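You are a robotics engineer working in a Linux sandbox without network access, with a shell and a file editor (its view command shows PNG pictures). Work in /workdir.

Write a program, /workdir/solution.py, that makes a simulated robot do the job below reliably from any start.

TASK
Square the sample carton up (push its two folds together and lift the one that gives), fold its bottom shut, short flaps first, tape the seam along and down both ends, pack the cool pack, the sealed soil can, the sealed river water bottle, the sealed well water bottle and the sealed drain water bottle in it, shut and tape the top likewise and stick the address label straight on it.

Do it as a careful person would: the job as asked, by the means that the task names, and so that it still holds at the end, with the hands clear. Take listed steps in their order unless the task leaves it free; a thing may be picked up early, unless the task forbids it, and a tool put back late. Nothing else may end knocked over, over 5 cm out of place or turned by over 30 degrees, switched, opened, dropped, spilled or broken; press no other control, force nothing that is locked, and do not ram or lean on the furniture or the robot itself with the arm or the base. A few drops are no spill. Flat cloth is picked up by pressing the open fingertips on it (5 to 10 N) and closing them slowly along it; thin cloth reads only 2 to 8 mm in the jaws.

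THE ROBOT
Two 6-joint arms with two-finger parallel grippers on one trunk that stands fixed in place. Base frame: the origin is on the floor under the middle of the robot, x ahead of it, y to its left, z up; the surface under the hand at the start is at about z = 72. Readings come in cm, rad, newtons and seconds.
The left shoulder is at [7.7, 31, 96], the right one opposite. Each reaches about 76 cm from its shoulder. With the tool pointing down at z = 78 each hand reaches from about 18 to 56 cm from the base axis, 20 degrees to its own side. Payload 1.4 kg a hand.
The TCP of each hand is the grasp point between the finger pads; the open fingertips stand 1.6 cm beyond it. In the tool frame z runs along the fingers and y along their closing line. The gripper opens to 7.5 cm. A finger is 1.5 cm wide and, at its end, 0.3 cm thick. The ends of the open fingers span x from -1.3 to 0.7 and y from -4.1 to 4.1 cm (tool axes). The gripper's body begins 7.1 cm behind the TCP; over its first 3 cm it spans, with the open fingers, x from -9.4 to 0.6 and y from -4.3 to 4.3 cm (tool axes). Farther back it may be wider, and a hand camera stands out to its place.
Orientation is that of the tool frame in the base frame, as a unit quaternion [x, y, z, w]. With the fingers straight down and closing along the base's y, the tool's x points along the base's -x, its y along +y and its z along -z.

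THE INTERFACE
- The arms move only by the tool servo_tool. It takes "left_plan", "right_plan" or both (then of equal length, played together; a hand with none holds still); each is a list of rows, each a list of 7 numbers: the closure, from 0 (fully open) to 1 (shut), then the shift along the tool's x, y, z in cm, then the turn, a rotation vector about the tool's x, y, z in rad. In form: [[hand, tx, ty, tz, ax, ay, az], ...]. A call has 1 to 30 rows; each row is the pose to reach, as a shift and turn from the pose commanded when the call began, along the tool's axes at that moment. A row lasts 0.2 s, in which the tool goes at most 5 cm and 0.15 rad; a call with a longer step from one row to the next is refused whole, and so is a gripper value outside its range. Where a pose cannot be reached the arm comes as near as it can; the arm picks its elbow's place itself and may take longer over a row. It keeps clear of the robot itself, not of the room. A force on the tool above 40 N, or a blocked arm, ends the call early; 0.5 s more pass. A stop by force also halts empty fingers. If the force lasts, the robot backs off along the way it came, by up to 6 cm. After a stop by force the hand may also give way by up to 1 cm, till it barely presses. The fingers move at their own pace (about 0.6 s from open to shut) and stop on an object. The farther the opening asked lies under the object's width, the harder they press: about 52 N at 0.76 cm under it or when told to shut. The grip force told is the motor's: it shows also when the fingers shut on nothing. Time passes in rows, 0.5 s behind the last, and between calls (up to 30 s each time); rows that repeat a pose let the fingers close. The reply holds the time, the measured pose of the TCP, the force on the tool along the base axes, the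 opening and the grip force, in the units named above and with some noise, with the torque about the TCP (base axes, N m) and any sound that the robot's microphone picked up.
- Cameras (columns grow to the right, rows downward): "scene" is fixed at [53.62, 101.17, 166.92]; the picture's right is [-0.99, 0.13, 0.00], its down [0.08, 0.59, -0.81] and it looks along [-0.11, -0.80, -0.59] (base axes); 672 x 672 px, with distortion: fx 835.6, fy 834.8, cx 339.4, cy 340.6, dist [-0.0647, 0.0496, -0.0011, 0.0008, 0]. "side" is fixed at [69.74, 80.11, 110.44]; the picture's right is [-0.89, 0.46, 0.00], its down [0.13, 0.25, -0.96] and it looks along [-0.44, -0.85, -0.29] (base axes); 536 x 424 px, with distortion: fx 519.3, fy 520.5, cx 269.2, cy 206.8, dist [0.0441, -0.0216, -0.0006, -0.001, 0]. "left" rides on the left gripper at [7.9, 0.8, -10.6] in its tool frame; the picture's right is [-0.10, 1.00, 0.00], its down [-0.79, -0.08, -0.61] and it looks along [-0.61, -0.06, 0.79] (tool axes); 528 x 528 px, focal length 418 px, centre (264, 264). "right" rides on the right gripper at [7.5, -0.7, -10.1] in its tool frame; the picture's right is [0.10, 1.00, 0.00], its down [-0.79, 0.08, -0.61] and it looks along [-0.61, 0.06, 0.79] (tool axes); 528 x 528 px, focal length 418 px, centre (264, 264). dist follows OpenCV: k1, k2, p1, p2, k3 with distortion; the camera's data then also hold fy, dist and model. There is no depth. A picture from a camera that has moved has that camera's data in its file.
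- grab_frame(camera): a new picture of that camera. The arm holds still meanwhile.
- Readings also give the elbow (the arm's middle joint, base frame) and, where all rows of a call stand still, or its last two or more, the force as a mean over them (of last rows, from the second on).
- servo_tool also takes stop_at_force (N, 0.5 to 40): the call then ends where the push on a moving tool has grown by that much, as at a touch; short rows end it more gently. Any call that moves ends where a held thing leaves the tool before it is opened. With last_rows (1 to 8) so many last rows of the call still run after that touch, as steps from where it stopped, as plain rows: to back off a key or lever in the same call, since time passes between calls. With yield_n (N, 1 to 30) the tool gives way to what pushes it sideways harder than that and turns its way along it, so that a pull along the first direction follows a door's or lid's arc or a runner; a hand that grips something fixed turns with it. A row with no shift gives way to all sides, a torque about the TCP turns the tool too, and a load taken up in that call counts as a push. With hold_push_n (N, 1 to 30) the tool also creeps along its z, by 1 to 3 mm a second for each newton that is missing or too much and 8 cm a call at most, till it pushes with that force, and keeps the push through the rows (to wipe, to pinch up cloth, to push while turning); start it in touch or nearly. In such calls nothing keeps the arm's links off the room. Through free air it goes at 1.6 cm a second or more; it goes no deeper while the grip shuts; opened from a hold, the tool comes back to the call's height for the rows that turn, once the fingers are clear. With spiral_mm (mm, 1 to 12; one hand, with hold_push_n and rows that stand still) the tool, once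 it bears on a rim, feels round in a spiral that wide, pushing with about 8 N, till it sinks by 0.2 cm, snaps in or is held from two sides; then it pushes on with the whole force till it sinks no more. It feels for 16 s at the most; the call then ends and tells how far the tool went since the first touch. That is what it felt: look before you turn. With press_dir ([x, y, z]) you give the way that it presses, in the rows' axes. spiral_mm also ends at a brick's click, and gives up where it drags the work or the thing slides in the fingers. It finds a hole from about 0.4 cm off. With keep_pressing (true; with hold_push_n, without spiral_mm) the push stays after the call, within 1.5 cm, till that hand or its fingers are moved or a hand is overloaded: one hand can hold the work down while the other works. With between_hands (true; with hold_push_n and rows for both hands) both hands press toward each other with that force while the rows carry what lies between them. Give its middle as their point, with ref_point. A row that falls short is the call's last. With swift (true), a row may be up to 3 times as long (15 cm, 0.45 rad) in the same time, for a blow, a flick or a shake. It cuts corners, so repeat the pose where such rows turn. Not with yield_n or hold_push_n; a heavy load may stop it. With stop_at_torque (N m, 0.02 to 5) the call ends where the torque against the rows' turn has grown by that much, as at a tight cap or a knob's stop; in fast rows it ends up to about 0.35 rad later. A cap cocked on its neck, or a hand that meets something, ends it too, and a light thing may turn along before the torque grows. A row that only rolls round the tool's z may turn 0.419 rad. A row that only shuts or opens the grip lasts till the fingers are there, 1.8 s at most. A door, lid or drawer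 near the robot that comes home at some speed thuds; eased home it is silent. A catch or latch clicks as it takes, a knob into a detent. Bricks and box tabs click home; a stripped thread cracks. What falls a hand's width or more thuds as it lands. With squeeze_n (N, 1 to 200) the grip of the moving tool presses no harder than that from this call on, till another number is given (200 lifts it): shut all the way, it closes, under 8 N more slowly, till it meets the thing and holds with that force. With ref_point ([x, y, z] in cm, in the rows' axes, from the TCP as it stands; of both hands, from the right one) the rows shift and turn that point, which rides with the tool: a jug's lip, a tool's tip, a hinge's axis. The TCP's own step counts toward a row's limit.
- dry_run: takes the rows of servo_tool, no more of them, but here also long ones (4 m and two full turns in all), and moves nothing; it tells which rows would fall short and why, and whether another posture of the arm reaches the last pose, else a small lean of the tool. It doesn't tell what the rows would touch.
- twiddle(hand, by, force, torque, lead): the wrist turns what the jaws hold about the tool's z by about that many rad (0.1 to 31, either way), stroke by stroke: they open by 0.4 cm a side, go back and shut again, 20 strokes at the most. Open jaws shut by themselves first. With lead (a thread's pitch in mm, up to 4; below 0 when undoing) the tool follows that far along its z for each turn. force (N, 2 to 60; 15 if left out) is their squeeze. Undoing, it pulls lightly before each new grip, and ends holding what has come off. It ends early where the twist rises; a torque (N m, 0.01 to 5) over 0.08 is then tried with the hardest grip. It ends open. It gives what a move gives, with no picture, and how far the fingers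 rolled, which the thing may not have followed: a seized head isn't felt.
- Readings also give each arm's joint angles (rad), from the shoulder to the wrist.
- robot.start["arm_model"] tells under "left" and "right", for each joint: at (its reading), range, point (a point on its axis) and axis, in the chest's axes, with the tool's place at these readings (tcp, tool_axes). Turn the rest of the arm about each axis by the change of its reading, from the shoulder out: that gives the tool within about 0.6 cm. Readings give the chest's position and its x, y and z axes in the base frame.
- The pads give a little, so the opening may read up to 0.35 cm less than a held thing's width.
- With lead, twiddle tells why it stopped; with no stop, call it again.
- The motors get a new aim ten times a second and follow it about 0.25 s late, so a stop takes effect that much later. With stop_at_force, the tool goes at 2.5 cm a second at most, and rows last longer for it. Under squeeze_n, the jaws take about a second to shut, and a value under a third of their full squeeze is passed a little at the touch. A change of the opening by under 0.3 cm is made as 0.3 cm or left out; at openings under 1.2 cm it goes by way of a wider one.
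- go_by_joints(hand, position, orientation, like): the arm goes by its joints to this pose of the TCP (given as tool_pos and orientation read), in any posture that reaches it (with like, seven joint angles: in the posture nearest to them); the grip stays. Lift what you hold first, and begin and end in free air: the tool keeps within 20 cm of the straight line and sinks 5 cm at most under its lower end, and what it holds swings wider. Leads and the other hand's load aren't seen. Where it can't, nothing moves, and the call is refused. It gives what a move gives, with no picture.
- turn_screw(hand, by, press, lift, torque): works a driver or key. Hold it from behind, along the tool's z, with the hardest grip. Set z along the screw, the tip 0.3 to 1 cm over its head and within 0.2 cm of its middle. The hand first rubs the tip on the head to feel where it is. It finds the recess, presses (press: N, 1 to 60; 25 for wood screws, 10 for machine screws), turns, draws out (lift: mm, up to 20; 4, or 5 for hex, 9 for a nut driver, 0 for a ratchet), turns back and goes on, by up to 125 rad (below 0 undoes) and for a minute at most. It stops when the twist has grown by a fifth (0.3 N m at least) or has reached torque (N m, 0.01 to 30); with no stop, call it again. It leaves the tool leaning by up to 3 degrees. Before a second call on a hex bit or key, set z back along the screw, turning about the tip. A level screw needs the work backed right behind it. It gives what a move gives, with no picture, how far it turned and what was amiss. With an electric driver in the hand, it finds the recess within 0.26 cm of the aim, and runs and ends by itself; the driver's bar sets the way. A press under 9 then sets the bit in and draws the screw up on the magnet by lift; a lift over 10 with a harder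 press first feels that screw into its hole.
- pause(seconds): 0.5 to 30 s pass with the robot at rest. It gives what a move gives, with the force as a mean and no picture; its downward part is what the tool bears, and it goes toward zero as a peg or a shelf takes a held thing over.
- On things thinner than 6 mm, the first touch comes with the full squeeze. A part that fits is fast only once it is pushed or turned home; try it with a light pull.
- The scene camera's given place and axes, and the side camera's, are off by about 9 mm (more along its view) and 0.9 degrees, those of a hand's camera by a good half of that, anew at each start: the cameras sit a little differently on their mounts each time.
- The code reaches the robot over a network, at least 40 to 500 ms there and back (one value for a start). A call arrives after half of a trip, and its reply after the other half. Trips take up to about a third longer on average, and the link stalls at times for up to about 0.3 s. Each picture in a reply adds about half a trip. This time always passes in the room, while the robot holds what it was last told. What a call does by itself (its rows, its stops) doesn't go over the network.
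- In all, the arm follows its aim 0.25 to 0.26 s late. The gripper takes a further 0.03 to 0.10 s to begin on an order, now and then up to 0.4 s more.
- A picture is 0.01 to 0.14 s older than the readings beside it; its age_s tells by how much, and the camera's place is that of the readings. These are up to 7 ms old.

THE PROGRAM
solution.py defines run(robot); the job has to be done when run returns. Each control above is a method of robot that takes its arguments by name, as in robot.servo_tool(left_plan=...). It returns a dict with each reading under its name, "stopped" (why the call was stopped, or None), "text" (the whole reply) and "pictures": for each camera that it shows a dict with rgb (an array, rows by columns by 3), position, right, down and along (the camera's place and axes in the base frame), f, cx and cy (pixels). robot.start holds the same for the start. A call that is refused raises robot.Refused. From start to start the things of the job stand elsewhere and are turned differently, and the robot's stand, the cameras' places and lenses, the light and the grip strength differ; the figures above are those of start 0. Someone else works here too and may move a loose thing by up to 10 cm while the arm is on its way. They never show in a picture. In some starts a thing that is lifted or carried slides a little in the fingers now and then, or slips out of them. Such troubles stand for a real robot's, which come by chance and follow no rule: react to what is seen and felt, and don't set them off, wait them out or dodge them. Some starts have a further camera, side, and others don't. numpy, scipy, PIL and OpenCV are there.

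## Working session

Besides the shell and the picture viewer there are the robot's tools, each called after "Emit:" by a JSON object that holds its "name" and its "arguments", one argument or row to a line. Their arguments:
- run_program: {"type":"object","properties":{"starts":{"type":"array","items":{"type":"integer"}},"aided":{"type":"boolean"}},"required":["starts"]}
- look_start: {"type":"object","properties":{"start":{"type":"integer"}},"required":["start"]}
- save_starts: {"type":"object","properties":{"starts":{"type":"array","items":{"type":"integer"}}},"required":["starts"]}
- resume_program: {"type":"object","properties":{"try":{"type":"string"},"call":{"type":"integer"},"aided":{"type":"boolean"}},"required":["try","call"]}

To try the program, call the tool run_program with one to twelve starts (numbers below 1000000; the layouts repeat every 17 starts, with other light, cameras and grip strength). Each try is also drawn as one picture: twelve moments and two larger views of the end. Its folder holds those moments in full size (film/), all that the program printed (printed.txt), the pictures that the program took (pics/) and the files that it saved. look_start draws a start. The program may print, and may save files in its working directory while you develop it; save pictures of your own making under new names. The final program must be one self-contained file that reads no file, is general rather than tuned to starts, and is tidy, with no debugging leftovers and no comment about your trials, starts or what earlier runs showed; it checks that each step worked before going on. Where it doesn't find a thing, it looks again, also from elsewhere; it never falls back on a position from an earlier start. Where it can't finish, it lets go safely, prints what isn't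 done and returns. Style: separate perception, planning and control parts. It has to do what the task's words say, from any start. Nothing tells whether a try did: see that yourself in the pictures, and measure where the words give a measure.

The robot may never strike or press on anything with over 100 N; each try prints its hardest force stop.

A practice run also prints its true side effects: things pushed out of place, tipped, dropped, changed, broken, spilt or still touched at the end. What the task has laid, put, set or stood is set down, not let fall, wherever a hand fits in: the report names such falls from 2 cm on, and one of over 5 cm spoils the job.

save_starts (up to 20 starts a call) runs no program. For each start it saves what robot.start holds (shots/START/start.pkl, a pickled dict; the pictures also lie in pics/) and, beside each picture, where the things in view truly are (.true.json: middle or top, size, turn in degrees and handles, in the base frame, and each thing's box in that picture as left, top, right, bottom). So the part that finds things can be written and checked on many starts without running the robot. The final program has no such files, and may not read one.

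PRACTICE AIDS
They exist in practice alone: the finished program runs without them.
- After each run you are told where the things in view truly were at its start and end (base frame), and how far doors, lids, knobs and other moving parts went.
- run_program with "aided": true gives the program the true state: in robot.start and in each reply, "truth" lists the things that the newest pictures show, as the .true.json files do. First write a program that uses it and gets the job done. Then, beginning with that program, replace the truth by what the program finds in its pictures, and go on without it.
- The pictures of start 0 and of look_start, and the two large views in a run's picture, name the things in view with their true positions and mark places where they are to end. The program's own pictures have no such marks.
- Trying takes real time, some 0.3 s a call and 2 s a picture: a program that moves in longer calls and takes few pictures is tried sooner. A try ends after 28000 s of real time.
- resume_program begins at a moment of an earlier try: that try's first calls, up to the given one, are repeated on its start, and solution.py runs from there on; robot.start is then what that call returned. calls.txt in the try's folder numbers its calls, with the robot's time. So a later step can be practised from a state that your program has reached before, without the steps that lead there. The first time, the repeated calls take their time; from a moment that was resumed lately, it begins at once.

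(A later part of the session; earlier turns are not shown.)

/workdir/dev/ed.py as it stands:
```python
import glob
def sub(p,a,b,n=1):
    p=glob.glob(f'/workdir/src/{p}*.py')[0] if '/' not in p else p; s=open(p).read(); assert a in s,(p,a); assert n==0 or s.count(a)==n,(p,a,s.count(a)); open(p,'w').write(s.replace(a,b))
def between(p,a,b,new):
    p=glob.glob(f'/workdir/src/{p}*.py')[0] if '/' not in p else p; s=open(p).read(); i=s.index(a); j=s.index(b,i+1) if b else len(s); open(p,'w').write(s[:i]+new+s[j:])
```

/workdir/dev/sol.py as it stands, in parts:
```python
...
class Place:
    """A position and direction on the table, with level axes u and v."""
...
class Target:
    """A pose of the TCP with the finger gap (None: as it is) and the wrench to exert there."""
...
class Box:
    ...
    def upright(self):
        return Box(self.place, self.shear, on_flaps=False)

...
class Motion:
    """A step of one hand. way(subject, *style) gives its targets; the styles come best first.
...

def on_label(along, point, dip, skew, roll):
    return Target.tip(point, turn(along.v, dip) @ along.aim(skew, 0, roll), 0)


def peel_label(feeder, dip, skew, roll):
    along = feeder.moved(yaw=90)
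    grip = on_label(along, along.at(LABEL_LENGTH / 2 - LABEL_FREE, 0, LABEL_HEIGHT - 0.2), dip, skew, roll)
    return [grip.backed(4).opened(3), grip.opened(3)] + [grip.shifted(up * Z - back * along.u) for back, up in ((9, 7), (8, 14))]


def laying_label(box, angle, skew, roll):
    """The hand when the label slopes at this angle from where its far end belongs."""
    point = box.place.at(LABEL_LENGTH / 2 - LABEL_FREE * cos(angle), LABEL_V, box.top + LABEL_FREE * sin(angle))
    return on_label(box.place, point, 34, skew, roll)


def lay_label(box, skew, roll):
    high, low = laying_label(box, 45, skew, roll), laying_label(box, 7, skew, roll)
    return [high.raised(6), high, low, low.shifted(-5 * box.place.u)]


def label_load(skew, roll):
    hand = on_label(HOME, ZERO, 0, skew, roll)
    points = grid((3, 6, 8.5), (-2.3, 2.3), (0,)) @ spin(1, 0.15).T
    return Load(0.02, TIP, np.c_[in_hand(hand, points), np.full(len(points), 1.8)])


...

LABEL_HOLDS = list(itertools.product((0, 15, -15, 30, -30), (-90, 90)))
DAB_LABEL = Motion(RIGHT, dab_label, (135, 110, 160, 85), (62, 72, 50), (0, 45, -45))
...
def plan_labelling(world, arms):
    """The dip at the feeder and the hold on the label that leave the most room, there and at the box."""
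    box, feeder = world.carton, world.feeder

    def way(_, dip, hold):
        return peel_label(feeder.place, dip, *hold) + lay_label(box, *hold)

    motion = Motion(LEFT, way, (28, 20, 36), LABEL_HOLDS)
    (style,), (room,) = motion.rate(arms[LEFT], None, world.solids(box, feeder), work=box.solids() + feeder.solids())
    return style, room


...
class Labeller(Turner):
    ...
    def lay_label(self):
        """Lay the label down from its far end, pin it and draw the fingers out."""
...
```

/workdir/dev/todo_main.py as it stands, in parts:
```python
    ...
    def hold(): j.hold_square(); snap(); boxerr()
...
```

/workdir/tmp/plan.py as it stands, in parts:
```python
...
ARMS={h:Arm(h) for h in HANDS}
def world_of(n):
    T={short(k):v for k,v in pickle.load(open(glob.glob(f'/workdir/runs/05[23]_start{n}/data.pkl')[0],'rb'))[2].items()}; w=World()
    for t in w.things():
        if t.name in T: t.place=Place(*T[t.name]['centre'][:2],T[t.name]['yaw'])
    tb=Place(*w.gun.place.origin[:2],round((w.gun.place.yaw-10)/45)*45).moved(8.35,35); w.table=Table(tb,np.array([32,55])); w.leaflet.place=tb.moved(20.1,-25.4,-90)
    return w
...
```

```bash
cd /workdir/dev; python3 - <<'EOF'
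from ed import *
sub('f_','''def on_label(along, point, dip, skew, roll):
    return Target.tip(point, turn''','''def on_label(along, point, dip, aside, skew, roll):
    """The hand at a point of the label's middle line; a hold is how far aside of it, how askew and how rolled."""
    return Target.tip(point + aside * along.v, turn''')
sub('f_','def peel_label(feeder, dip, skew, roll):','def peel_label(feeder, dip, *hold):')
sub('f_','LABEL_HEIGHT - 0.2), dip, skew, roll)','LABEL_HEIGHT - 0.2), dip, *hold)')
sub('f_','def laying_label(box, angle, skew, roll):','def laying_label(box, angle, *hold):')
sub('f_','on_label(box.place, point, 34, skew, roll)','on_label(box.place, point, 34, *hold)')
sub('f_','def lay_label(box, skew, roll):','def lay_label(box, *hold):')
sub('f_','laying_label(box, 45, skew, roll), laying_label(box, 7, skew, roll)','laying_label(box, 45, *hold), laying_label(box, 7, *hold)')
sub('f_','def label_load(skew, roll):','def label_load(*hold):')
sub('f_','on_label(HOME, ZERO, 0, skew, roll)','on_label(HOME, ZERO, 0, *hold)')
sub('f_','LABEL_HOLDS = list(itertools.product((0, 15, -15, 30, -30), (-90, 90)))','LABEL_HOLDS = list(itertools.product((0, 2.2, -2.2), (0, 15, -15, 21, -21, 30, -30), (-90, 90)))')
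sub('g_layout','motion = Motion(LEFT, way, (28, 20, 36), LABEL_HOLDS)','motion = Motion(LEFT, way, (28, 20, 36), LABEL_HOLDS, awkward=lambda dip, hold: hold[0] != 0)')
sub('./todo.py','STOP=9','STOP=None')
EOF
./build; cd ../tmp; cat > l4.py <<'EOF'
from top import *
for n in range(17):
    w=world_of(n); w.items=[]; w.carton=Box(Place(44,-18,-60) if n in(2,6,14,15) else Place(42,-13,-60),90).upright(); w.carton.angles=dict.fromkeys(SIDES,90.); s,r=plan_labelling(w,ARMS); print(n,s,round(r,1),end='; ')
EOF
python3 l4.py; cd ../runs; echo; grep -h "^(" 1[23]*/log.txt | sort | uniq -c;  awk '/^== checkpoint .* 2 make room/{p=1} p' 132_start49/log.txt | cut -c1-200 | grep -v "withdraw\|park\|anchor\|skim" | sed -n '1,60p'
```

```text
0 (28, (0, -15, -90)) 3.2; 1 (28, (0, 0, -90)) 3.7; 2 (28, (0, 0, -90)) 3.7; 3 (28, (0, -15, -90)) 3.2; 4 (28, (0, 0, -90)) 3.7; 5 (28, (0, 15, -90)) 3.8; 6 (20, (-2.2, 15, 90)) 0.9; 7 (28, (0, 0, -90)) 3.7; 8 (28, (0, -15, -90)) 3.2; 9 (28, (0, -15, -90)) 3.2; 10 (28, (0, 15, -90)) 3.8; 11 (28, (0, 15, -90)) 3.4; 12 (28, (0, 0, -90)) 3.7; 13 (28, (0, -15, -90)) 3.0; 14 (28, (0, 0, -90)) 3.7; 15 (28, (0, 0, -90)) 3.5; 16 (28, (0, -30, -90)) 2.6; 
      1 (-15, -90) -0.10972221195697784
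      1 (-15, -90) 0.05277777463197708
      1 (-15, -90) 0.06111111119389534
      1 (0, -90) -0.0694444477558136
      1 (0, -90) -0.07361111044883728
      1 (0, -90) 0.05138888210058212
      1 (0, -90) 0.07083333283662796
      1 (15, -90) 0.11944444477558136
== checkpoint 75 2 make room  cpu=52 t=198
#77 approach:2320 L 33,-8,78 e-0.1,0.1,0.2 a0 g0.0 
#78 approach:2320 R 35,-37,78 e-0.0,0.1,0.0 a0 g0.0 
#82 slide_flat:2651 L 33,-8,74 e-0.2,0.0,0.1 a0 g0.0 | R 35,-37,74 e-0.1,0.1,-0.0 a0 g0.0 
   T [38.5, -16.1, 72.2] yaw -67 tilt 0 | Bw=178 Lw=2 Rw=2
#83 slide_flat:2652 L 33,-8,73 e-0.2,-0.1,0.3 a1 g0.0 F0,0,-4 | R 35,-37,73 e-0.1,0.0,0.2 a0 g0.0 F0,0,-4 
#84 slide_flat:2653 L 49,-8,73 e1.1,-0.1,0.3 a3 g0.0 F2,-1,-4 | R 29,-31,73 e0.3,0.0,0.2 a1 g0.0 F-1,2,-4 
   T [48.1, -16.8, 72.3] yaw -110 tilt 1 |
#85 slide_flat:2655 L 49,-8,80 e0.2,0.5,-0.5 a1 g0.0 | R 29,-31,80 e-0.1,-0.0,0.0 a1 g0.0 
#87 look_at:2362 R 29,-29,100 e-0.1,-0.0,-0.2 a1 g7.5 
   find carton [  45.8  -16.1 -109.2] err [-2.3  0.6  0.8] [0.9, 0.58]
#89 approach:2320 L 50,-3,76 e-0.3,0.2,-0.8 a1 g0.0 
#90 approach:2320 L 50,-3,76 e-0.1,0.1,-0.1 a0 g0.0 
#91 approach:2320 R 36,-44,76 e-0.3,-0.1,0.0 a0 g0.0 
#95 prise_flat:2685 L 50,-4,73 e0.2,-0.2,0.9 a1 g0.0 | R 36,-44,73 e-0.2,-0.1,0.0 a0 g0.0 
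#96 prise_flat:2686 L 50,-4,71 e0.4,-0.4,1.0 a1 g0.0 | R 36,-44,71 e-0.3,0.1,0.8 a1 g0.0 
#97 prise_flat:2688 L 51,-4,72 e0.2,-0.2,0.9 a1 g0.0 | R 36,-44,73 e-0.3,0.1,-0.2 a1 g0.0 
   T [48.2, -16.4, 72.2] yaw -110 tilt 0 |
   T [48.4, -15.9, 72.2] yaw -110 tilt 0 |
   T [48.6, -15.5, 72.2] yaw -110 tilt 0 |
#108 pop_open:2668 R 38,-40,75 e-0.3,0.5,-0.1 a1 g0.0 F2,5,0 
   T [48.9, -15.0, 72.9] yaw -111 tilt 4 |
#109 pop_open:2670 R 39,-37,82 e-1.2,1.6,-0.5 a4 g0.0 F3,9,-3 
   T [50.1, -11.9, 74.8] yaw -114 tilt 13 |
#110 square_up:2714 R 45,-20,87 e2.8,-11.0,-0.5 a24 g0.0 F1,3,-3 
   T [55.3, -8.0, 76.4] yaw -103 tilt 22 |
#111 square_up:2716 R 37,-40,85 e-0.1,-0.1,-0.0 a0 g0.0 
   T [51.8, -10.6, 72.2] yaw -115 tilt 0 |
#112 square_up:2717 L 51,-0,84 e-0.1,0.0,0.1 a0 g0.0 | R 36,-43,91 e-0.1,-0.0,-0.2 a0 g0.0 
#114 look_at:2362 R 29,-32,108 e-0.1,-0.0,-0.1 a0 g7.5 
   box  [  48.7  -10.  -113.5   -1.4    0.     0.4   -0.9    0.8] err [-3.   0.6  1.5 -3.4  0.   0.4 -0.9  0.8] (np.float64(0.5806451612903226), 2)
Setback while trying to square the carton up: the carton has closed again
#117 let_go:3331 L 51,-0,84 e-0.0,0.0,0.3 a0 g0.0 | R 29,-32,108 e-0.1,-0.0,-0.1 a0 g7.5 
   box  [  48.7  -10.  -113.5   -1.4    0.     0.4   -0.9    0.8] err [-3.   0.6  1.5  nan  0.   0.4 -0.9  0.8] (np.float64(0.5806451612903226), 2)
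Setback while trying to square the carton up: the carton is not to be seen as expected
#125 let_go:3331 L 37,51,111 e-0.1,0.2,-0.1 a0 g1.6 | R 37,-51,111 e-0.1,-0.1,-0.1 a0 g7.5 
   box  [  48.7  -10.  -113.5   -1.4    0.     0.4   -0.9    0.8] err [-3.   0.6  1.5  nan  0.   0.4 -0.9  0.8] (np.float64(0.5806451612903226), 2)
Setback while trying to square the carton up: the carton is not to be seen as expected
#130 let_go:3331 L 37,51,111 e-0.1,0.2,-0.1 a0 g3.2 | R 37,-51,111 e-0.1,-0.1,-0.1 a0 g7.5 
   box  [  48.7  -10.  -113.5   -1.4    0.     0.4   -0.9    0.8] err [-3.   0.6  1.5  nan  0.   0.4 -0.9  0.8] (np.float64(0.5806451612903226), 2)
Setback while trying to square the carton up: the carton is not to be seen as expected
   off addre[-2.   0.5  1. ] tape [-0.6  1.8  1.5] cool [-2.1 -0.2  1.1] soil [-2.2  0.4  0. ] river[-2.   0.4  0. ] well [-3.8 -4.   0. ] drain[-2.1  0.2  0. ]
== checkpoint 133 2 square the carton up FAILED cpu=2 t=308
#135 let_go:3331 L 37,51,111 e-0.2,0.2,-0.1 a0 g4.8 | R 37,-51,111 e-0.0,-0.1,-0.0 a0 g7.5 
Not done: square the carton up; stand it up; fold the short bottom flaps; fold the long bottom flaps; tape the bottom; turn the box over; pack the samples; fold the short top flaps; fold the long top 
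== checkpoint 137 end t=312
```

```bash
cd /workdir; ls; wc -l src/*.py; cat dev/todo.py; ls -d runs/* 2>/dev/null | tail -5
```

```text
dev
pics
runs
shots
solution.py
src
start0
tmp
   222 src/a_geometry.py
   129 src/b_robot.py
   275 src/b_things.py
   227 src/c_control.py
   455 src/d_perception.py
   183 src/e_planning.py
   386 src/f_motions.py
    99 src/g_gun.py
   207 src/g_layout.py
   144 src/h_items.py
   258 src/j_worker.py
   107 src/k_items.py
   158 src/l_erect.py
   164 src/m_fold.py
   207 src/n_tape.py
    81 src/o_turn.py
    65 src/p_label.py
    96 src/z_job.py
  3463 total
from devrun import *
STOP=None
def things(j): print('   off',*[f'{t.name[:5]}{off(t)}' for t in j.world.things() if isinstance(t,Thing) and norm(np.nan_to_num(off(t))*[1,1,.2])>1.3])
_step,_fb,_find,_let=Job.take_step,Worker.find_box,Worker.find,Job.let_go
def take_step(j,name,step):
    S.watch=2<=j.steps_done<=11 and j.steps_done!=8; t=time.process_time()
    ok=_step(j,name,step)
    if j.steps_done==0: print({k[:5]:np.round(v,2).tolist() for k,v in j.scores.items()},j.residual)
    if j.steps_done==1 and ok: print('F',j.flat_place.moved(8).numbers,'W',j.work.numbers,'gun',j.world.gun.place.numbers,j.world.gun_home.numbers)
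    if j.steps_done in (6,11) and ok: ends(j)
    if j.steps_done==12: print(j.hold,j.scores.get('peeled'))
    if j.steps_done==13: snap(); print(S.truth['address label'],j.world.carton.numbers)
    things(j); j.steps_done+=ok; checkpoint(f'{j.steps_done} {name} {"" if ok else "FAILED"} cpu={time.process_time()-t:.0f}'); j.steps_done-=ok
    if j.steps_done+1==STOP: raise Done
    return ok
def ends(j):
    b=j.world.carton; out=[]
    for hand,s in ((RIGHT,1),(LEFT,-1)):
        arm=j.arms[hand]; c=b.place.at(s*END_U,0,b.top-4); n=s*b.place.u
        q,seen,eyes=sample_views(arm,j.eyes.mount(hand),c[None],(18,30),j.world.solids(),j.hands.spheres(OTHER[hand]),3000)
        x,y,_=np.moveaxis(image_points(arm,j.eyes.mount(hand),q,c[None]),-1,0)
        sc=unit(eyes-c)@n-3*((abs(x[:,0])>.4)|(y[:,0]<-.4)|(y[:,0]>-.1))
        j.travel(hand,q[sc.argmax()],FULL_GAP); p=j.eyes.take(hand); rgb=S.reply['pictures'][hand]['rgb']; j.park(hand)
        vv,hh=np.meshgrid(np.arange(-9,9,.05),np.arange(1,-11,-.05)); P=b.place.world(np.dstack([0*vv+s*END_U,s*vv,b.top+hh]))
        px=p.project(P); px=(px[0] if isinstance(px,tuple) else px).astype(np.float32)
        im=cv2.remap(np.ascontiguousarray(rgb[...,::-1]),px[...,0],px[...,1],cv2.INTER_LINEAR)
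        for d in range(0,11): cv2.line(im,(0,20+20*d),(25 if d%5==0 else 12,20+20*d),(0,255,255),1)
        out.append(im)
    cv2.imwrite(f'ends{j.steps_done+1}.png',np.hstack(out))
def find_box(j,*a,**k):
    try: return _fb(j,*a,**k)
    finally:
        try: boxerr()
        except Exception as e: print('   box ?',e)
def find(j,t,*a,**k):
    try: return _find(j,t,*a,**k)
    finally: print('   find',t.name,t.place.numbers,'err',off(t),np.round(j.scores.get(t.name,0),2).tolist())
_check=Worker.check_things
def check_things(j):
    before={t.name:t.place for t in j.world.loose()}; _check(j)
    for t in j.world.loose():
        if t.place.distance(before[t.name])>1: print('MOVED',t.name,t.place.numbers-before[t.name].numbers,getattr(t,'lying',''))
Worker.check_things=check_things
def let_go(j): snap(); return _let(j)
Job.take_step,Worker.find_box,Worker.find,Job.let_go=take_step,find_box,find,let_go
def main(j):
    w=j.world
    if os.path.exists('/workdir/dev/once.py'): exec(open('/workdir/dev/once.py').read(),{**globals(),'j':j,'w':w,'hands':j.hands})
    j.run()
runs/132_start52
runs/132_start56
runs/133_start41
runs/134_start56
runs/135_start38
```

```bash
cd /workdir; dev/show outline_points views_of find_carton find_box confirm_box look_at survey
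```

```text
# j_worker.py
    def look_at(self, hand, points, distances=(25, 38), without=(), unlike=()):
        """A picture from a viewpoint that shows as many of the points as may be, away from earlier ones."""
        arm, points = self.arms[hand], np.atleast_2d(points)
        q, seen, eyes = sample_views(arm, self.eyes.mount(hand), points.mean(0, keepdims=True), distances,
                                     self.world.solids(), self.hands.spheres(OTHER[hand]), 1500)
        if not len(q):
            return None
        x, y, _ = np.moveaxis(image_points(arm, self.eyes.mount(hand), q, points), -1, 0)
        seen = (np.abs(x) < 0.6) & (y > -0.6) & (y < np.where(np.abs(x) < 0.2, 0.3, -0.1))
        seen &= in_sight(eyes, points, self.world.solids(*without))
        score = (4 * seen.mean(1) + unit(eyes - points.mean(0))[:, 2]
                 - norm((q - self.hands.joints(hand)) * JOINT_SWEEP) / 80)
        for picture in unlike:
            score -= np.maximum(0, 1 - norm(eyes - picture.pos) / 20)
        self.travel(hand, q[score.argmax()], FULL_GAP)
        return self.eyes.take(hand)
# j_worker.py
    def survey(self):
        """Calibrate arms and cameras, and map the table."""
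        world, pictures = self.world, []
        for views in zip(OVERVIEWS[LEFT], OVERVIEWS[RIGHT]):
            for hand, view in zip(HANDS, views):
                self.hands.follow(hand, [self.hands.joints(hand), self.overview(hand, *view)], FULL_GAP)
                pictures.append(self.eyes.take(hand))
        pictures.append(self.eyes.take('scene'))
        singles = [Survey([picture], (40, 0), 65) for picture in pictures]
        for bottle in world.bottles:
            bottle.place = consensus(bottle, singles)
        world.carton.place = Survey(pictures, (35, -5), 65).search(world.carton, np.arange(-195, -14, 6))[0]
        landmarks = [thing for thing in (world.carton, *world.bottles) if thing.place is not None]
        sightings = self.sight_all(landmarks, pictures)
        calibrate(self.eyes, pictures, sightings)
        self.map_table(pictures)
        spots = np.vstack([world.carton.place.world(cuboid(FLAT_ENDS, (-FLAT_SIDE, FLAT_SIDE), (2,)))]
                          + [bottle.place.at(0, 0, 8.5) for bottle in world.bottles if bottle.place is not None])
        for hand in HANDS:
            self.park(OTHER[hand])
            for posture in calibration_views(self.arms[hand], self.eyes.mount(hand), spots, world.solids(),
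                                             self.hands.spheres(OTHER[hand]), 6):
                self.travel(hand, posture)
                pictures.append(self.eyes.take(hand))
                sightings += self.sight_all(landmarks, pictures[-1:])
        self.park(RIGHT)
        pictures.append(self.eyes.take('scene'))
        self.residual = calibrate(self.eyes, pictures, sightings + self.sight_all(landmarks, pictures[-1:]))
        for hand in HANDS:
            self.hands.adopt(hand)
        for hand in (RIGHT, LEFT, None):
            doubtful = self.map_table(pictures)
            if not doubtful:
                return
            for thing in doubtful if hand else ():
                picture = self.look_at(hand, self.outline_points(thing), (30, 45), (thing,), pictures)
                pictures += [picture] if picture else []
                self.park(hand)
        raise Setback(f'the {doubtful[0].name} is not to be seen')
# j_worker.py
    def outline_points(self, thing):
        corners = np.vstack([solid.centre + (CORNERS * solid.half) @ solid.rot.T for solid in thing.solids()])
        return corners[corners[:, 2] > TABLE_Z + 0.5] + Z
# j_worker.py
    def views_of(self, thing, distances, hands=HANDS):
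        """More and more pictures of a thing: yields all that were taken so far."""
        pictures = [self.eyes.take('scene')]
        for hand in sorted(hands, key=lambda hand: norm(self.arms[hand].base - thing.place.origin)) * 2:
            picture = self.look_at(hand, self.outline_points(thing), distances, (thing,), pictures)
            if picture:
                pictures.append(picture)
                yield pictures
# j_worker.py
    def find_box(self, shear=6, flaps=10, hands=HANDS, or_else=()):
        """Measure the opened carton anew; its shear and its flaps may have changed by about so much."""
        world = self.world
        for pictures in self.views_of(world.carton, (36, 50), hands):
            box, quality = locate_box([world.carton, *or_else], pictures, [3, 3, 8, shear] + [flaps] * 4)
            self.scores['box'] = quality, len(pictures)
            if quality > 0.55:
                world.carton, self.last_seen = box, box.at()
                return box
        raise Setback('the carton is not to be seen as expected')
# j_worker.py
    def find_carton(self):
        """Find the carton after a setback: it may be as it was last seen, as it was to be, or in between."""
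        world = self.world
        guesses = [Box(state.place, 4, lying=True) if state is world.flat else state
                   for state in (world.carton, self.last_seen)]
        world.carton, *others = guesses + [box.at(shear=40) for box in guesses if box.shear < 10]
        if max(box.angles[FAR_SIDE] for box in guesses) > 60:
            others += world.carton.sprung()
        box = self.find_box(15 if world.carton.on_flaps else 2, 3 if world.carton.lying else 15, or_else=others)
        if box.lying and box.shear < 9:
            world.carton = self.last_seen = world.flat
            world.flat.place = box.place
            self.find(world.flat)
# j_worker.py
    def confirm_box(self, *hands, flaps=0):
        """From where the hands wait: make sure that the carton is still in its place."""
        box = self.world.carton
        seen, _ = locate_box([box], [self.eyes.take(name) for name in ('scene', *hands)], [3, 3, 6, 0] + [flaps] * 4)
        self.scores['box'] = seen.numbers - box.numbers
        if seen.place.distance(box.place) > 1.8 or abs(seen.place.yaw - box.place.yaw) > 7:
            raise Setback('the carton is not where it was')
        return seen
```

```bash
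cd /workdir; cat src/b_things.py | sed -n 1,275p
```

```text
# =====================================================================================================
# Models of the things
# =====================================================================================================

# Classes of pixels. HIDDEN is whatever the robot covers or the picture doesn't hold.
PLAIN, TABLE, CARD, RED, GREEN, BLUE, AZURE, DARK, PALE, HIDDEN = range(10)
SEEN, DULL = frozenset(range(HIDDEN)), frozenset((PLAIN, DARK))
CORNERS = grid(*[(-1, 1)] * 3)


def cuboid(us, vs, heights):
    return grid(us, vs, heights)


def drum(u, v, radius, heights):
    rim = radius * heading(np.arange(0, 360, 22.5)) + [u, v, 0]
    return np.vstack([rim + height * Z for height in heights])


def patch(us, vs, height, step=2.0):
    return grid(*(np.linspace(*span, 1 + math.ceil(np.ptp(span) / step)) for span in (us, vs)), [height])


def ring(u, v, radii, height):
    return np.vstack([radius * heading(np.arange(0, 360, 45) + 22.5 * i) + [u, v, height]
                      for i, radius in enumerate(radii)])


def border(us, vs, height, step=3.0):
    return np.vstack([patch(us, (v, v), height, step) for v in vs] + [patch((u, u), vs, height, step) for u in us])


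class Thing:
    """A rigid thing on the table.

    pattern: groups of (points, the classes seen there), by which it is searched for.
    outlines: (convex pieces, their classes, the classes beside them), by which it is measured.
    blocks: (u range, v range, heights, rounding) that it fills.
    period: the turn that brings it onto itself; 0 if it is round.
    """

    def __init__(self, name, pattern, outlines, blocks, period):
        self.name, self.pattern, self.outlines, self.blocks, self.period = name, pattern, outlines, blocks, period
        self.radius = max(math.hypot(np.abs(us).max(), np.abs(vs).max()) + extra for us, vs, _, extra in blocks)
        self.place = None

    def solids(self, place=None):
        return [Solid.on(place or self.place, *block) for block in self.blocks]

    def forms(self):
        """The thing in each of the ways in which it may rest on the table."""
        return [self]


class Item(Thing):
    """A thing to pack; the fingertips take it `grip_height` over its foot, where it is `width` wide."""

    def __init__(self, name, pattern, outlines, block, period, width, grip_height, weight):
        super().__init__(name, pattern, outlines, [block], period)
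        self.width, self.grip_height, self.weight = width, grip_height, weight
        self.height, self.reach = block[2][1], max(0, block[0][1] - width / 2)


class Bottle(Item):
    """It stands and is taken by its cap; or it has fallen over, its cap along u, and is taken by its body."""

    def __init__(self, name, colour, lying=False):
        self.colour, self.lying, cap = colour, lying, drum(0, 0, 1.53, (6.15, 7.6))
        if lying:
            cap, body = (piece[:, ::-1] + [-3.8, 0, 1.95] for piece in (cap, drum(0, 0, 1.95, (0, 5))))
            pattern = [(patch((2.7, 3.5), (-0.7, 0.7), 2.0, 0.8), {colour}),
                       (patch((-3, 0.5), (-1, 1), 2.0, 1.0), {PALE, PLAIN}),
                       (np.vstack([patch((-2, 4), (v, v), 2.0) for v in (-3.6, 3.6)]), SEEN - {colour, PALE})]
            outlines = [([cap], {colour}, {TABLE}), ([body], {PALE, PLAIN}, {TABLE})]
            super().__init__(name, pattern, outlines, ((-3.8, 3.8), (-1.95, 1.95), (0, 3.9), 0), 360, 3.9, 0.9, 0.8)
        else:
            pattern = [(ring(0, 0, (0.5, 1.0), 7.2), {colour}), (ring(0, 0, (2.9, 3.4), 7.2), SEEN - {colour})]
            outlines = [([cap], {colour}, SEEN - {colour, DARK})]
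            super().__init__(name, pattern, outlines, ((0, 0), (0, 0), (0, 7.6), 1.95), 0, 3.0, 5.7, 0.8)

    def forms(self):
        other = Bottle(self.name, self.colour, not self.lying)
        other.place = self.place
        return [self, other]


def make_can():
    pattern = [(ring(0, 0, (0.8, 1.5, 2.1), 3.2), {PALE}), (ring(0, 0, (4.0, 4.6), 3.2), {TABLE})]
    outlines = [([drum(0, 0, 2.7, (3.2,))], {PALE}, SEEN - {PALE})]
    return Item('soil can', pattern, outlines, ((0, 0), (0, 0), (0, 3.2), 2.7), 0, 5.4, 1.0, 1.0)


def make_cool_pack():
    pattern = [(patch((-4, 4), (-1.9, 1.9), 2.4, 1.3), {AZURE}),
               (border((-6.2, 6.2), (-3.9, 3.9), 2.0), SEEN - {AZURE})]
    outlines = [([cuboid((-4.7, 4.7), (-2.3, 2.3), (0, 2.4)), cuboid((-4.9, 4.9), (-2.6, 2.6), (0.5, 1.9))],
                 {AZURE}, {TABLE})]
    return Item('cool pack', pattern, outlines, ((-5.8, 5.8), (-2.6, 2.6), (0, 2.4), 0), 180, 5.2, 0.8, 1.3)


class Table:
    """The table top. A wall with a window frame stands behind it, and other furniture may stand at its sides."""

    def __init__(self, place, half):
        self.place, self.half = place, half

    def inset(self, points):
        """How far points lie within the top's edges."""
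        return (self.half - np.abs(self.place.local(points)[..., :2])).min(-1)

    def surroundings(self):
        depth, width = self.half
        return [Solid.on(self.place, (depth + 3, depth + 60), (-200, 200), (-70, 150)),
                Solid.on(self.place, (min(depth, 63 - depth) - 1, depth + 9), (-200, 200), (6, 150))] + [
            Solid.on(self.place, (8 - depth, depth + 3), (side * (width + 9), side * (width + 90)), (-70, 14))
            for side in (-1, 1)]


class Leaflet(Thing):
    """The instruction card; it faces along -v and leans back."""

    WIDTH, FOOT, HEIGHT, LEAN = 21.0, 9.65, 26.5, 30

    def __init__(self):
        def face(us, height):
            v = height * sin(self.LEAN) / cos(self.LEAN) - self.FOOT
            return patch(us, (v, v), height, 4.0)

        across = -self.WIDTH, self.WIDTH
        pattern = [(face((-19, 19), height), {PALE, CARD, PLAIN}) for height in (2.0, 10.0, 20.0)] + [
            (patch((-19, 19), (-11.5, -11.5), 0.0, 4.0), {TABLE}),
            (np.vstack([patch((u, u), (-10, 2), 0.0, 3.0) for u in (-23, 23)]), {TABLE})]
        pieces = [np.vstack([face(across, height)[[0, -1]] for height in (0, self.HEIGHT)]),
                  cuboid(across, (-self.FOOT, self.FOOT), (0.2,))]
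        super().__init__('leaflet', pattern, [(pieces, {PALE, PLAIN}, {TABLE})],
                         [(across, (-self.FOOT, self.FOOT), (0, 0.4), 0), (across, (2, 7), (0, 19), 0)], 360)

    def solids(self, place=None):
        place, slope = place or self.place, self.HEIGHT / cos(self.LEAN) / 2
        rot = place.rot @ spin(0, math.radians(-self.LEAN))
        face = Solid(place.at(0, -self.FOOT) + rot @ [0, 0.3, slope], [self.WIDTH, 0.3, slope], rot)
        return super().solids(place) + [face]


LABEL_HEIGHT, LABEL_LENGTH = 7.5, 11.4


def make_feeder():
    """The feeder, placed by its label: the label's free end points along -v."""
    pattern = [(patch((-3, 3), (-5, 3), LABEL_HEIGHT), {PALE}),
               (patch((-3, 3), (4.7, 4.7), LABEL_HEIGHT), {BLUE, AZURE}),
               (np.vstack([patch((u, u), (0, 7), LABEL_HEIGHT) for u in (-4.9, 4.9)]), DULL),
               (patch((-3, 3), (7.2, 7.2), LABEL_HEIGHT), DULL)]
    outlines = [([cuboid((-3.8, 3.8), (-5.7, 5.7), (LABEL_HEIGHT,))], {PALE, BLUE, AZURE}, DULL | {TABLE})]
    return Thing('address label', pattern, outlines, [((-6, 6), (-3.3, 8.5), (0, 7.5), 0)], 360)


GUN_MID = 2.9                                                       # height of the lying gun's middle plane
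ROLLER, ROLL = np.array([14.15, -5.05, 0.0]), np.array([3.3, 0.9, 0.0])
ROLLER_RADIUS = 1.2
GUN_SPHERES = np.array(
    [[u, -1.7, 0, 1.9] for u in (-14, -11, -8, -5)]
    + [[*(ROLL + 3.2 * heading(angle) + side * Z), 2.3] for angle in range(0, 360, 45) for side in (-1, 1)]
    + [[u, v, side, 1.5] for u, v in (ROLLER[:2], (12.8, -3.2), (10.5, -3)) for side in (-1.6, 1.6)])


def make_gun():
    """The tape gun on its side; u runs from the handle to the head."""
    pattern = [(ring(*ROLL[:2], (1.5, 3.0), 5.3), {RED}), (ring(*ROLL[:2], (4.5, 4.7), 5.3), {CARD}),
               (patch((-14, -4.5), (-1.7, -1.7), 4.2, 1.0), {RED}), (ring(*ROLLER[:2], (0.5,), 5.0), DULL),
               (np.vstack([ring(*ROLLER[:2], (2.6,), 4.0)[[0, 6, 7]], ring(*ROLL[:2], (7.0,), 4.0)[1:4]]), {TABLE})]
    outlines = [([drum(*ROLL[:2], 3.75, (5.3,))], {RED}, {CARD}),
                ([cuboid((-15.2, -3.5), (-2.7, -0.7), (1.5, 4.3))], {RED}, {TABLE}),
                ([drum(*ROLL[:2], 5.35, (0.5, 5.3))], {CARD}, {TABLE}),
                ([drum(*ROLLER[:2], ROLLER_RADIUS, (0.4, 5.4))], DULL, {TABLE, PALE})]
    blocks = [((-15.4, -2), (-2.8, -0.6), (0, 4.5), 0), ((3.3, 3.3), (0.9, 0.9), (0, 5.8), 5.35),
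              ((8, 15.4), (-6.3, -1.5), (0, 5.6), 0)]
    return Thing('tape gun', pattern, outlines, blocks, 360)


HALF_LENGTH, HALF_WIDTH, BOARD = 11.7, 8.18, 0.36                   # of the walls' middle planes
FLAP, LONG_HINGE, SHORT_HINGE = 8.05, 5.07, 4.7                     # hinges: from the walls' middle
FLAT_ENDS, FLAT_SIDE = (-11.55, 27.6), LONG_HINGE + FLAP


def make_flat_carton():
    """The flat carton, placed by its lower long wall: folds at u = FLAT_ENDS, bottom flaps along -v."""
    inner = (FLAT_ENDS[0] + 1.5, FLAT_ENDS[1] - 1.5), (1.5 - FLAT_SIDE, FLAT_SIDE - 1.5)
    outer = (FLAT_ENDS[0] - 1.5, FLAT_ENDS[1] + 1.5), (-1.5 - FLAT_SIDE, FLAT_SIDE + 1.5)
    pattern = [(border(*inner, 1.0, 4.0), {CARD}), (border(*outer, 0.5, 4.0), SEEN - {CARD})]
    pieces = [cuboid(FLAT_ENDS, (-LONG_HINGE, LONG_HINGE), (0, 0.7)),
              cuboid((-11.3, 11.3), (-FLAT_SIDE, FLAT_SIDE), (0, 0.36)),
              cuboid((4.7, 27.3), (-FLAT_SIDE, FLAT_SIDE), (0.9, 1.25)),
              cuboid((-11.3, 27.3), (-12.75, 12.75), (0.4, 0.8))]
    blocks = [(FLAT_ENDS, (-FLAT_SIDE, FLAT_SIDE), (0, 1.3), 0)]
    return Thing('carton', pattern, [(pieces, {CARD}, {TABLE, PLAIN, PALE})], blocks, 360)


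RIGHT_END, FAR_SIDE, LEFT_END, NEAR_SIDE = SIDES = (0, 90, 180, 270)        # the walls, by the way they face


def panel(middle, along, normal, rise, low, high):
    """A sheet of board that reaches `along` to both sides and from low to high in the direction `rise`."""
    return Solid(middle + (low + high) / 2 * rise, [norm(along), BOARD / 2, (high - low) / 2],
                 np.array([unit(along), normal, rise]).T)


class Box:
    """The opened carton. It lies on a long wall, stands on its lower flaps or stands on its shut bottom."""

    name = 'carton'

    def __init__(self, place, shear, lying=False, on_flaps=True):
        self.place, self.shear, self.lying, self.on_flaps = place, shear, lying, on_flaps
        self.angles = dict.fromkeys(SIDES, 0.0)                     # of the upper flaps; 90 is shut

    @property
    def middle(self):
        """The height of the walls' middle."""
        return FLAT_SIDE if self.on_flaps else LONG_HINGE + BOARD / 2

    @property
    def top(self):
        """The height of the upper face when it is shut."""
        return self.middle + LONG_HINGE + BOARD / 2

    @property
    def numbers(self):
        return np.array([*self.place.numbers, self.shear, *self.angles.values()])

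    def like(self, numbers):
        box = Box(Place(*numbers[:3]), numbers[3], self.lying, self.on_flaps)
        box.angles = dict(zip(SIDES, numbers[4:]))
        return box

    def at(self, place=None, shear=None, angles=None):
        return self.like([*(place or self.place).numbers, shear or self.shear, *(angles or self.angles.values())])

    def sprung(self):
        """The shut box as it would be if one long flap or both had sprung up again."""
        return [self.at(angles=[87, far, 87, near]) for far, near in ((32, 90), (90, 38), (44, 44))]

    def upright(self):
        return Box(self.place, self.shear, on_flaps=False)

    def panels(self):
        """The walls, with the lower flaps, and the upper flaps."""
        a, b, panels = HALF_LENGTH * X, HALF_WIDTH * heading(self.shear), []
        for side, middle, along in zip(SIDES, (a, b, -a, -b), (b, -a, -b, a)):
            hinge, out, angle = LONG_HINGE if side % 180 else SHORT_HINGE, np.cross(unit(along), Z), self.angles[side]
            panels += [panel(middle, along, out, Z, -hinge - (FLAP if self.on_flaps else BOARD / 2), hinge),
                       panel(middle + hinge * Z, along - 0.35 * unit(along), cos(angle) * out + sin(angle) * Z,
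                             cos(angle) * Z - sin(angle) * out, 0, FLAP)]
        if not self.on_flaps:
            panels.append(panel(-LONG_HINGE * Z, a, Z, Y, -HALF_WIDTH, HALF_WIDTH))
        rot = self.place.rot @ spin(0, math.pi / 2 * self.lying)
        centre = self.place.origin + (rot @ b + BOARD / 2 * Z if self.lying else self.middle * Z)
        return [Solid(centre + rot @ solid.centre, solid.half, rot @ solid.rot) for solid in panels]

    def pieces(self):
        return [solid.centre + (CORNERS * solid.half) @ solid.rot.T for solid in self.panels()]

    def solids(self):
        corners = self.place.local(np.vstack(self.pieces()))
        return [Solid.on(self.place, *np.c_[corners.min(0), corners.max(0)])]

    def on_flap(self, side, angle, radius, along=0.0, proud=0.0):
        """A point on an upper flap at this angle, and the way that folds the flap further."""
        out = heading(self.place.yaw + side)
        half, hinge = (HALF_WIDTH, LONG_HINGE) if side % 180 else (HALF_LENGTH, SHORT_HINGE)
        push = -cos(angle) * out - sin(angle) * Z
        return (self.place.at(0, 0, self.middle + hinge) + half * out + along * np.cross(Z, out)
                + radius * (cos(angle) * Z - sin(angle) * out) - proud * push), push
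```

```bash
cd /workdir; cat src/z_job.py; cat src/l_erect.py
```

```text
class Job(Labeller):
    """The whole job. Each step goes by what was last seen, so that it can be begun again after a setback."""

    TRIES = 4

    def __init__(self, robot):
        super().__init__(robot)
        self.flat_place, self.steps_done = None, 0

    def steps(self):
        return [('find everything on the table', self.survey),
                ('make room', self.make_room),
                ('square the carton up', self.open_carton),
                ('stand it up', self.stand_up),
                ('fold the short bottom flaps', self.fold_shorts),
                ('fold the long bottom flaps', self.fold_longs),
                ('tape the bottom', self.seal),
                ('turn the box over', self.turn_over),
                ('pack the samples', self.fill_box),
                ('fold the short top flaps', self.fold_shorts),
                ('fold the long top flaps', self.fold_longs),
                ('tape the top', self.seal),
                ('take the label', self.take_label),
                ('stick the label on', self.stick_label),
                ('put the tape gun back', self.return_gun)]

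    def make_room(self):
        """Lay the gun ready, choose where to work and clear that space."""
        self.stage_gun()
        self.flat_place, self.work, self.zone = plan_layout(self.world, self.arms)
        self.clear(self.zone)
        self.park(*HANDS)

    def fill_box(self):
        self.zone = NO_SPHERES
        self.pack()

    def let_go(self):
        """Come out of whatever the hands were doing, put down what they hold, and park."""
        hands, world, carton = self.hands, self.world, self.world.carton
        with suppress(Setback):
            hands.relax(*HANDS)
        if self.holds_gun() and hands.gap(RIGHT) < 1:
            self.lose_gun()
        if carton is not world.flat:
            world.carton = carton.at(angles=[0] * 4)                # flaps may spring up
        try:
            for hand in (RIGHT, LEFT):
                self.withdraw(hand)
            if self.holds_gun():
                self.park(LEFT)
                self.lay_gun()
            elif any(load.weight for load in hands.loads.values()):
                self.regain(self.carry)
            self.park(*HANDS)
        finally:
            world.carton = carton

    def take_step(self, name, step):
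        """Returns whether the step has worked, at once or after setbacks."""
        for attempt in range(self.TRIES):
            try:
                if attempt:
                    self.let_go()
                if attempt and self.steps_done:
                    self.find_carton()
                if self.steps_done > 1:
                    self.check_things()
                    self.clear(self.zone)
                if self.steps_done > 7 and self.world.label_waiting and attempt < 2:
                    self.centre_box()
                step()
                return True
            except Setback as setback:
                print(f'Setback while trying to {name}: {setback}')
        return False

    def run(self):
        for name, step in self.steps()[self.steps_done:]:
            if not self.take_step(name, step):
                break
            self.steps_done += 1
        with suppress(Setback):
            self.let_go()
            if self.world.gun_home and misplacement(self.world.gun.place, self.world.gun_home) > 0.9:
                self.return_gun()
        with suppress(Setback):
            self.let_go()
        left = [name for name, _ in self.steps()[self.steps_done:]]
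        print('Not done: ' + '; '.join(left) if left else 'The carton is packed, taped and labelled.')


def run(robot):
    Job(robot).run()

AJAR = 28                                # a tube that is sheared flatter than this can't be stood up


class Erector(Packer):
    """From the flat carton to the square tube, standing bottom up."""

    def style(self, motion, subject, **conditions):
        """The best style for a motion among the things as they stand."""
        solids = self.world.solids(self.world.carton)
        (style,), (room,) = motion.rate(self.arms[motion.hand], subject, solids, **conditions)
        if room < -1:
            raise Setback('no room for the hand')
        return style

    def way(self, motion, subject, **conditions):
        return motion.way(subject, *self.style(motion, subject, **conditions))

    def slide_flat(self, goal):
        """Slide the flat carton to a place under a fingertip of each hand."""
        hands, world, flat = self.hands, self.world, self.world.carton
        for _ in range(5):
            if flat.place.moved(8).distance(goal.moved(8)) < 1.2 and abs(wrap(flat.place.yaw - goal.yaw)) < 4:
                return
            path, ways = slide_path(world, goal), None
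            for count in (9, 5) if path else ():
                ways = ways or plan_slide(world, self.arms, path[:count], world.solids(flat))
            if not ways:
                raise Setback('no way to slide the carton')
            self.approach(**{hand: way[0].raised(5) for hand, way in ways.items()})
            self.confirm(flat, *HANDS)
            hands.move(**{hand: way[0].raised(1.2) for hand, way in ways.items()})
            hands.move(CREEP, ramp=0.7, **{hand: [way[0], way[0].pushing(-4 * Z)] for hand, way in ways.items()})
            hands.move(1.2, **{hand: [b.pushing(2.2 * unit(b.pos - a.pos + 1e-6) - 4 * Z) for a, b in zip(way, way[1:])]
                               for hand, way in ways.items()})
            hands.move(**{hand: [way[-1], way[-1].raised(7)] for hand, way in ways.items()})
            flat.place = path[len(ways[LEFT]) - 1]
            self.find(flat)

    def pop_open(self, flat, start):
        """Press the right fold against the left fingertip and lift it. Returns the carton's place if it gave.

        Only a push near the seam between the two layers opens the carton; a lower one clamps it shut.
        """
        hands = self.hands
        hands.skim(RIGHT, start, -8 * flat.u)
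        touch = Target.tip(hands.pose(RIGHT).point(), start.rot)
        flat, lifted = flat.moved(flat.local(touch.point())[0] - 0.2 - FLAT_ENDS[1]), touch.raised(2.5)
        hands.move(0.5, right=[touch.pushing(-3 * flat.u), lifted.pushing(-5 * flat.u)])
        if hands.lag(RIGHT) @ flat.u > -1.2:
            hands.move(0.6, right=[lifted.pushing(-16 * flat.u), prising(flat, 22, start.rot),
                                           prising(flat, 38, start.rot)])
            if norm(hands.pose(RIGHT).point() - flat.at(FLAT_ENDS[0])) < 38.1:
                return flat
            hands.move(0.6, right=[lifted.pushing(-3 * flat.u), touch.pushing(-3 * flat.u)])
        else:
            hands.move(0.6, right=lifted.shifted(2 * flat.u))
        hands.move(0.6, right=touch.shifted(2 * flat.u + 0.5 * Z))
        return None

    def prise_flat(self, stop, lift):
        """Set a fingertip on the table beyond each fold and make the right fold give. Returns the carton's place."""
        hands, flat = self.hands, self.world.flat.place
        self.approach(left=stop[0], right=lift[0])
        self.confirm(self.world.flat, *HANDS)
        hands.move(1.0, left=stop[1].raised(1.3), right=lift[1].raised(1.3))
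        hands.move(CREEP, left=stop[1].raised(-0.6), right=lift[1].raised(-0.6))
        floor, rot = hands.pose(RIGHT).point()[2], lift[0].rot
        hands.move(CREEP, left=stop[1].shifted(hands.lag(LEFT) - 0.9 * Z), right=lift[1].raised(floor - TABLE_Z + 1.2))
        for height in (0.84, 0.98, 0.7, 0.9, 0.6):
            opened = self.pop_open(flat, Target.tip([*hands.targets[RIGHT].point()[:2], floor + height], rot))
            if opened:
                return opened
        raise Setback('the fold does not give')

    def reach_folds(self, stop, rot):
        """Set a fingertip at each fold of a tube that is only ajar."""
        hands, tube = self.hands, self.world.carton
        self.approach(left=stop[0], right=Target.tip(fold_arc(tube.place, tube.shear, 19) + 3 * Z, rot, 0))
        self.confirm_box(*HANDS)
        hands.move(1.0, left=stop[1].raised(1.3), right=Target.tip(fold_arc(tube.place, tube.shear, 18), rot))
        hands.move(CREEP, left=stop[1].raised(-0.9), right=prising(tube.place, tube.shear, rot).slack())

    def square_up(self):
        """Push the carton's folds together and lift the right one, till the tube stays open."""
        hands, carton = self.hands, self.world.carton
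        stop, lift = self.way(STOP_FOLD, carton.place), self.way(LIFT_FOLD, carton.place)
        rot = lift[0].rot
        if carton is self.world.flat:
            place, reached = self.prise_flat(stop, lift), 38
        else:
            place, reached = carton.place, carton.shear
            self.reach_folds(stop, rot)
        self.world.carton = Box(place, TUBE_SHEAR, lying=True)
        hands.move(1.0, right=[prising(place, angle, rot) for angle in np.linspace(reached + 12, 110, 5)])
        back = [(angle, 15.9) for angle in range(100, 49, -10)] + [(42, 17.5), (40, 21)]
        hands.move(1.0, right=[Target.tip(fold_arc(place, *stop), rot) for stop in back])
        hands.move(left=[stop[1].raised(2), stop[0].raised(8).shifted(-3 * place.u)],
                   right=Target.tip(fold_arc(place, 45, 27), rot))

    def open_carton(self):
        world = self.world
        if world.carton is world.flat:
            self.slide_flat(self.flat_place)
        if world.carton is world.flat or world.carton.lying and world.carton.shear < AJAR:
            self.square_up()
            if self.find_box(15, 3).shear < AJAR:
                raise Setback('the carton has closed again')

    def stand_up(self):
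        """Stand the lying tube on its top flaps at the work place."""
        self.open_carton()
        lying = self.world.carton
        if lying.lying:
            room, hand, style, standing = plan_raising(self.arms, lying, self.holding_place(), self.world.solids(lying))
            if room < -1:
                raise Setback('no room to stand the carton up')
            needed = raising_zone(lying, hand, style, standing, berth=1)
            with suppress(Setback):
                for item in in_the_way(self.world, needed):
                    self.put_aside(item, np.vstack([needed, self.zone]))
            self.raise_by_flap(hand, standing, *style)
            if self.find_box(15, 8, or_else=[lying]).lying:
                raise Setback('the carton does not stand')

    def raise_by_flap(self, hand, standing, dip, skew, roll):
        """Lift the lying carton by its uppermost flap, carry it to its place and set it down on end."""
        hands, lying = self.hands, self.world.carton
        fork = fork_flap(lying, dip, skew, roll)
        self.approach(**{hand: fork[0]})
        self.confirm_box(hand)
        hands.move(1.2, **{hand: fork[1:]})
        hands.grip(hand, 0)
        if hands.gap(hand) < 0.12:
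            raise Setback('the flap is not in the fingers')
        self.world.carton = standing
        hands.move(1.5, 5, **{hand: carry_tube(lying, standing, skew, roll)})
        hands.grip(hand, 2.0)
        upright = raised_flap(lying_like(standing), 88, 72, skew, roll).opened(3.5)
        hands.move(1.0, **{hand: [upright, upright.raised(FORK_DEPTH + 3)]})

    def holding_place(self):
        return plan_holding(self.world, self.arms, self.work)[0]

    def hold_square(self):
        """Pinch both short flaps and pull the tube square."""
        hands, box, place = self.hands, self.world.carton, self.holding_place()
        self.approach(**{hand: pinch_end(box, hand).opened(5).backed(PINCH_HOVER) for hand in HANDS})
        self.confirm_box(*HANDS)
        hands.move(1.2, **{hand: pinch_end(box, hand).opened(5) for hand in HANDS})
        hands.move(rest=4, **{hand: pinch_end(box, hand) for hand in HANDS})
        if min(map(hands.gap, HANDS)) < 0.12:
            raise Setback('a short flap is not in the fingers')
        stages = [box.at(box.place.toward(place, 0.5), (box.shear + 90) / 2), box.at(place, 90),
                  box.at(place.moved(yaw=-8), 100), box.at(place, 92)]
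        hands.move(1.2, 5, **{hand: [pinch_end(stage, hand) for stage in stages] for hand in HANDS})
        lag = sum(map(hands.lag, HANDS)) / 2
        self.world.carton = box.at(place.moved(v=0.7 * lag @ place.v), 90)
```

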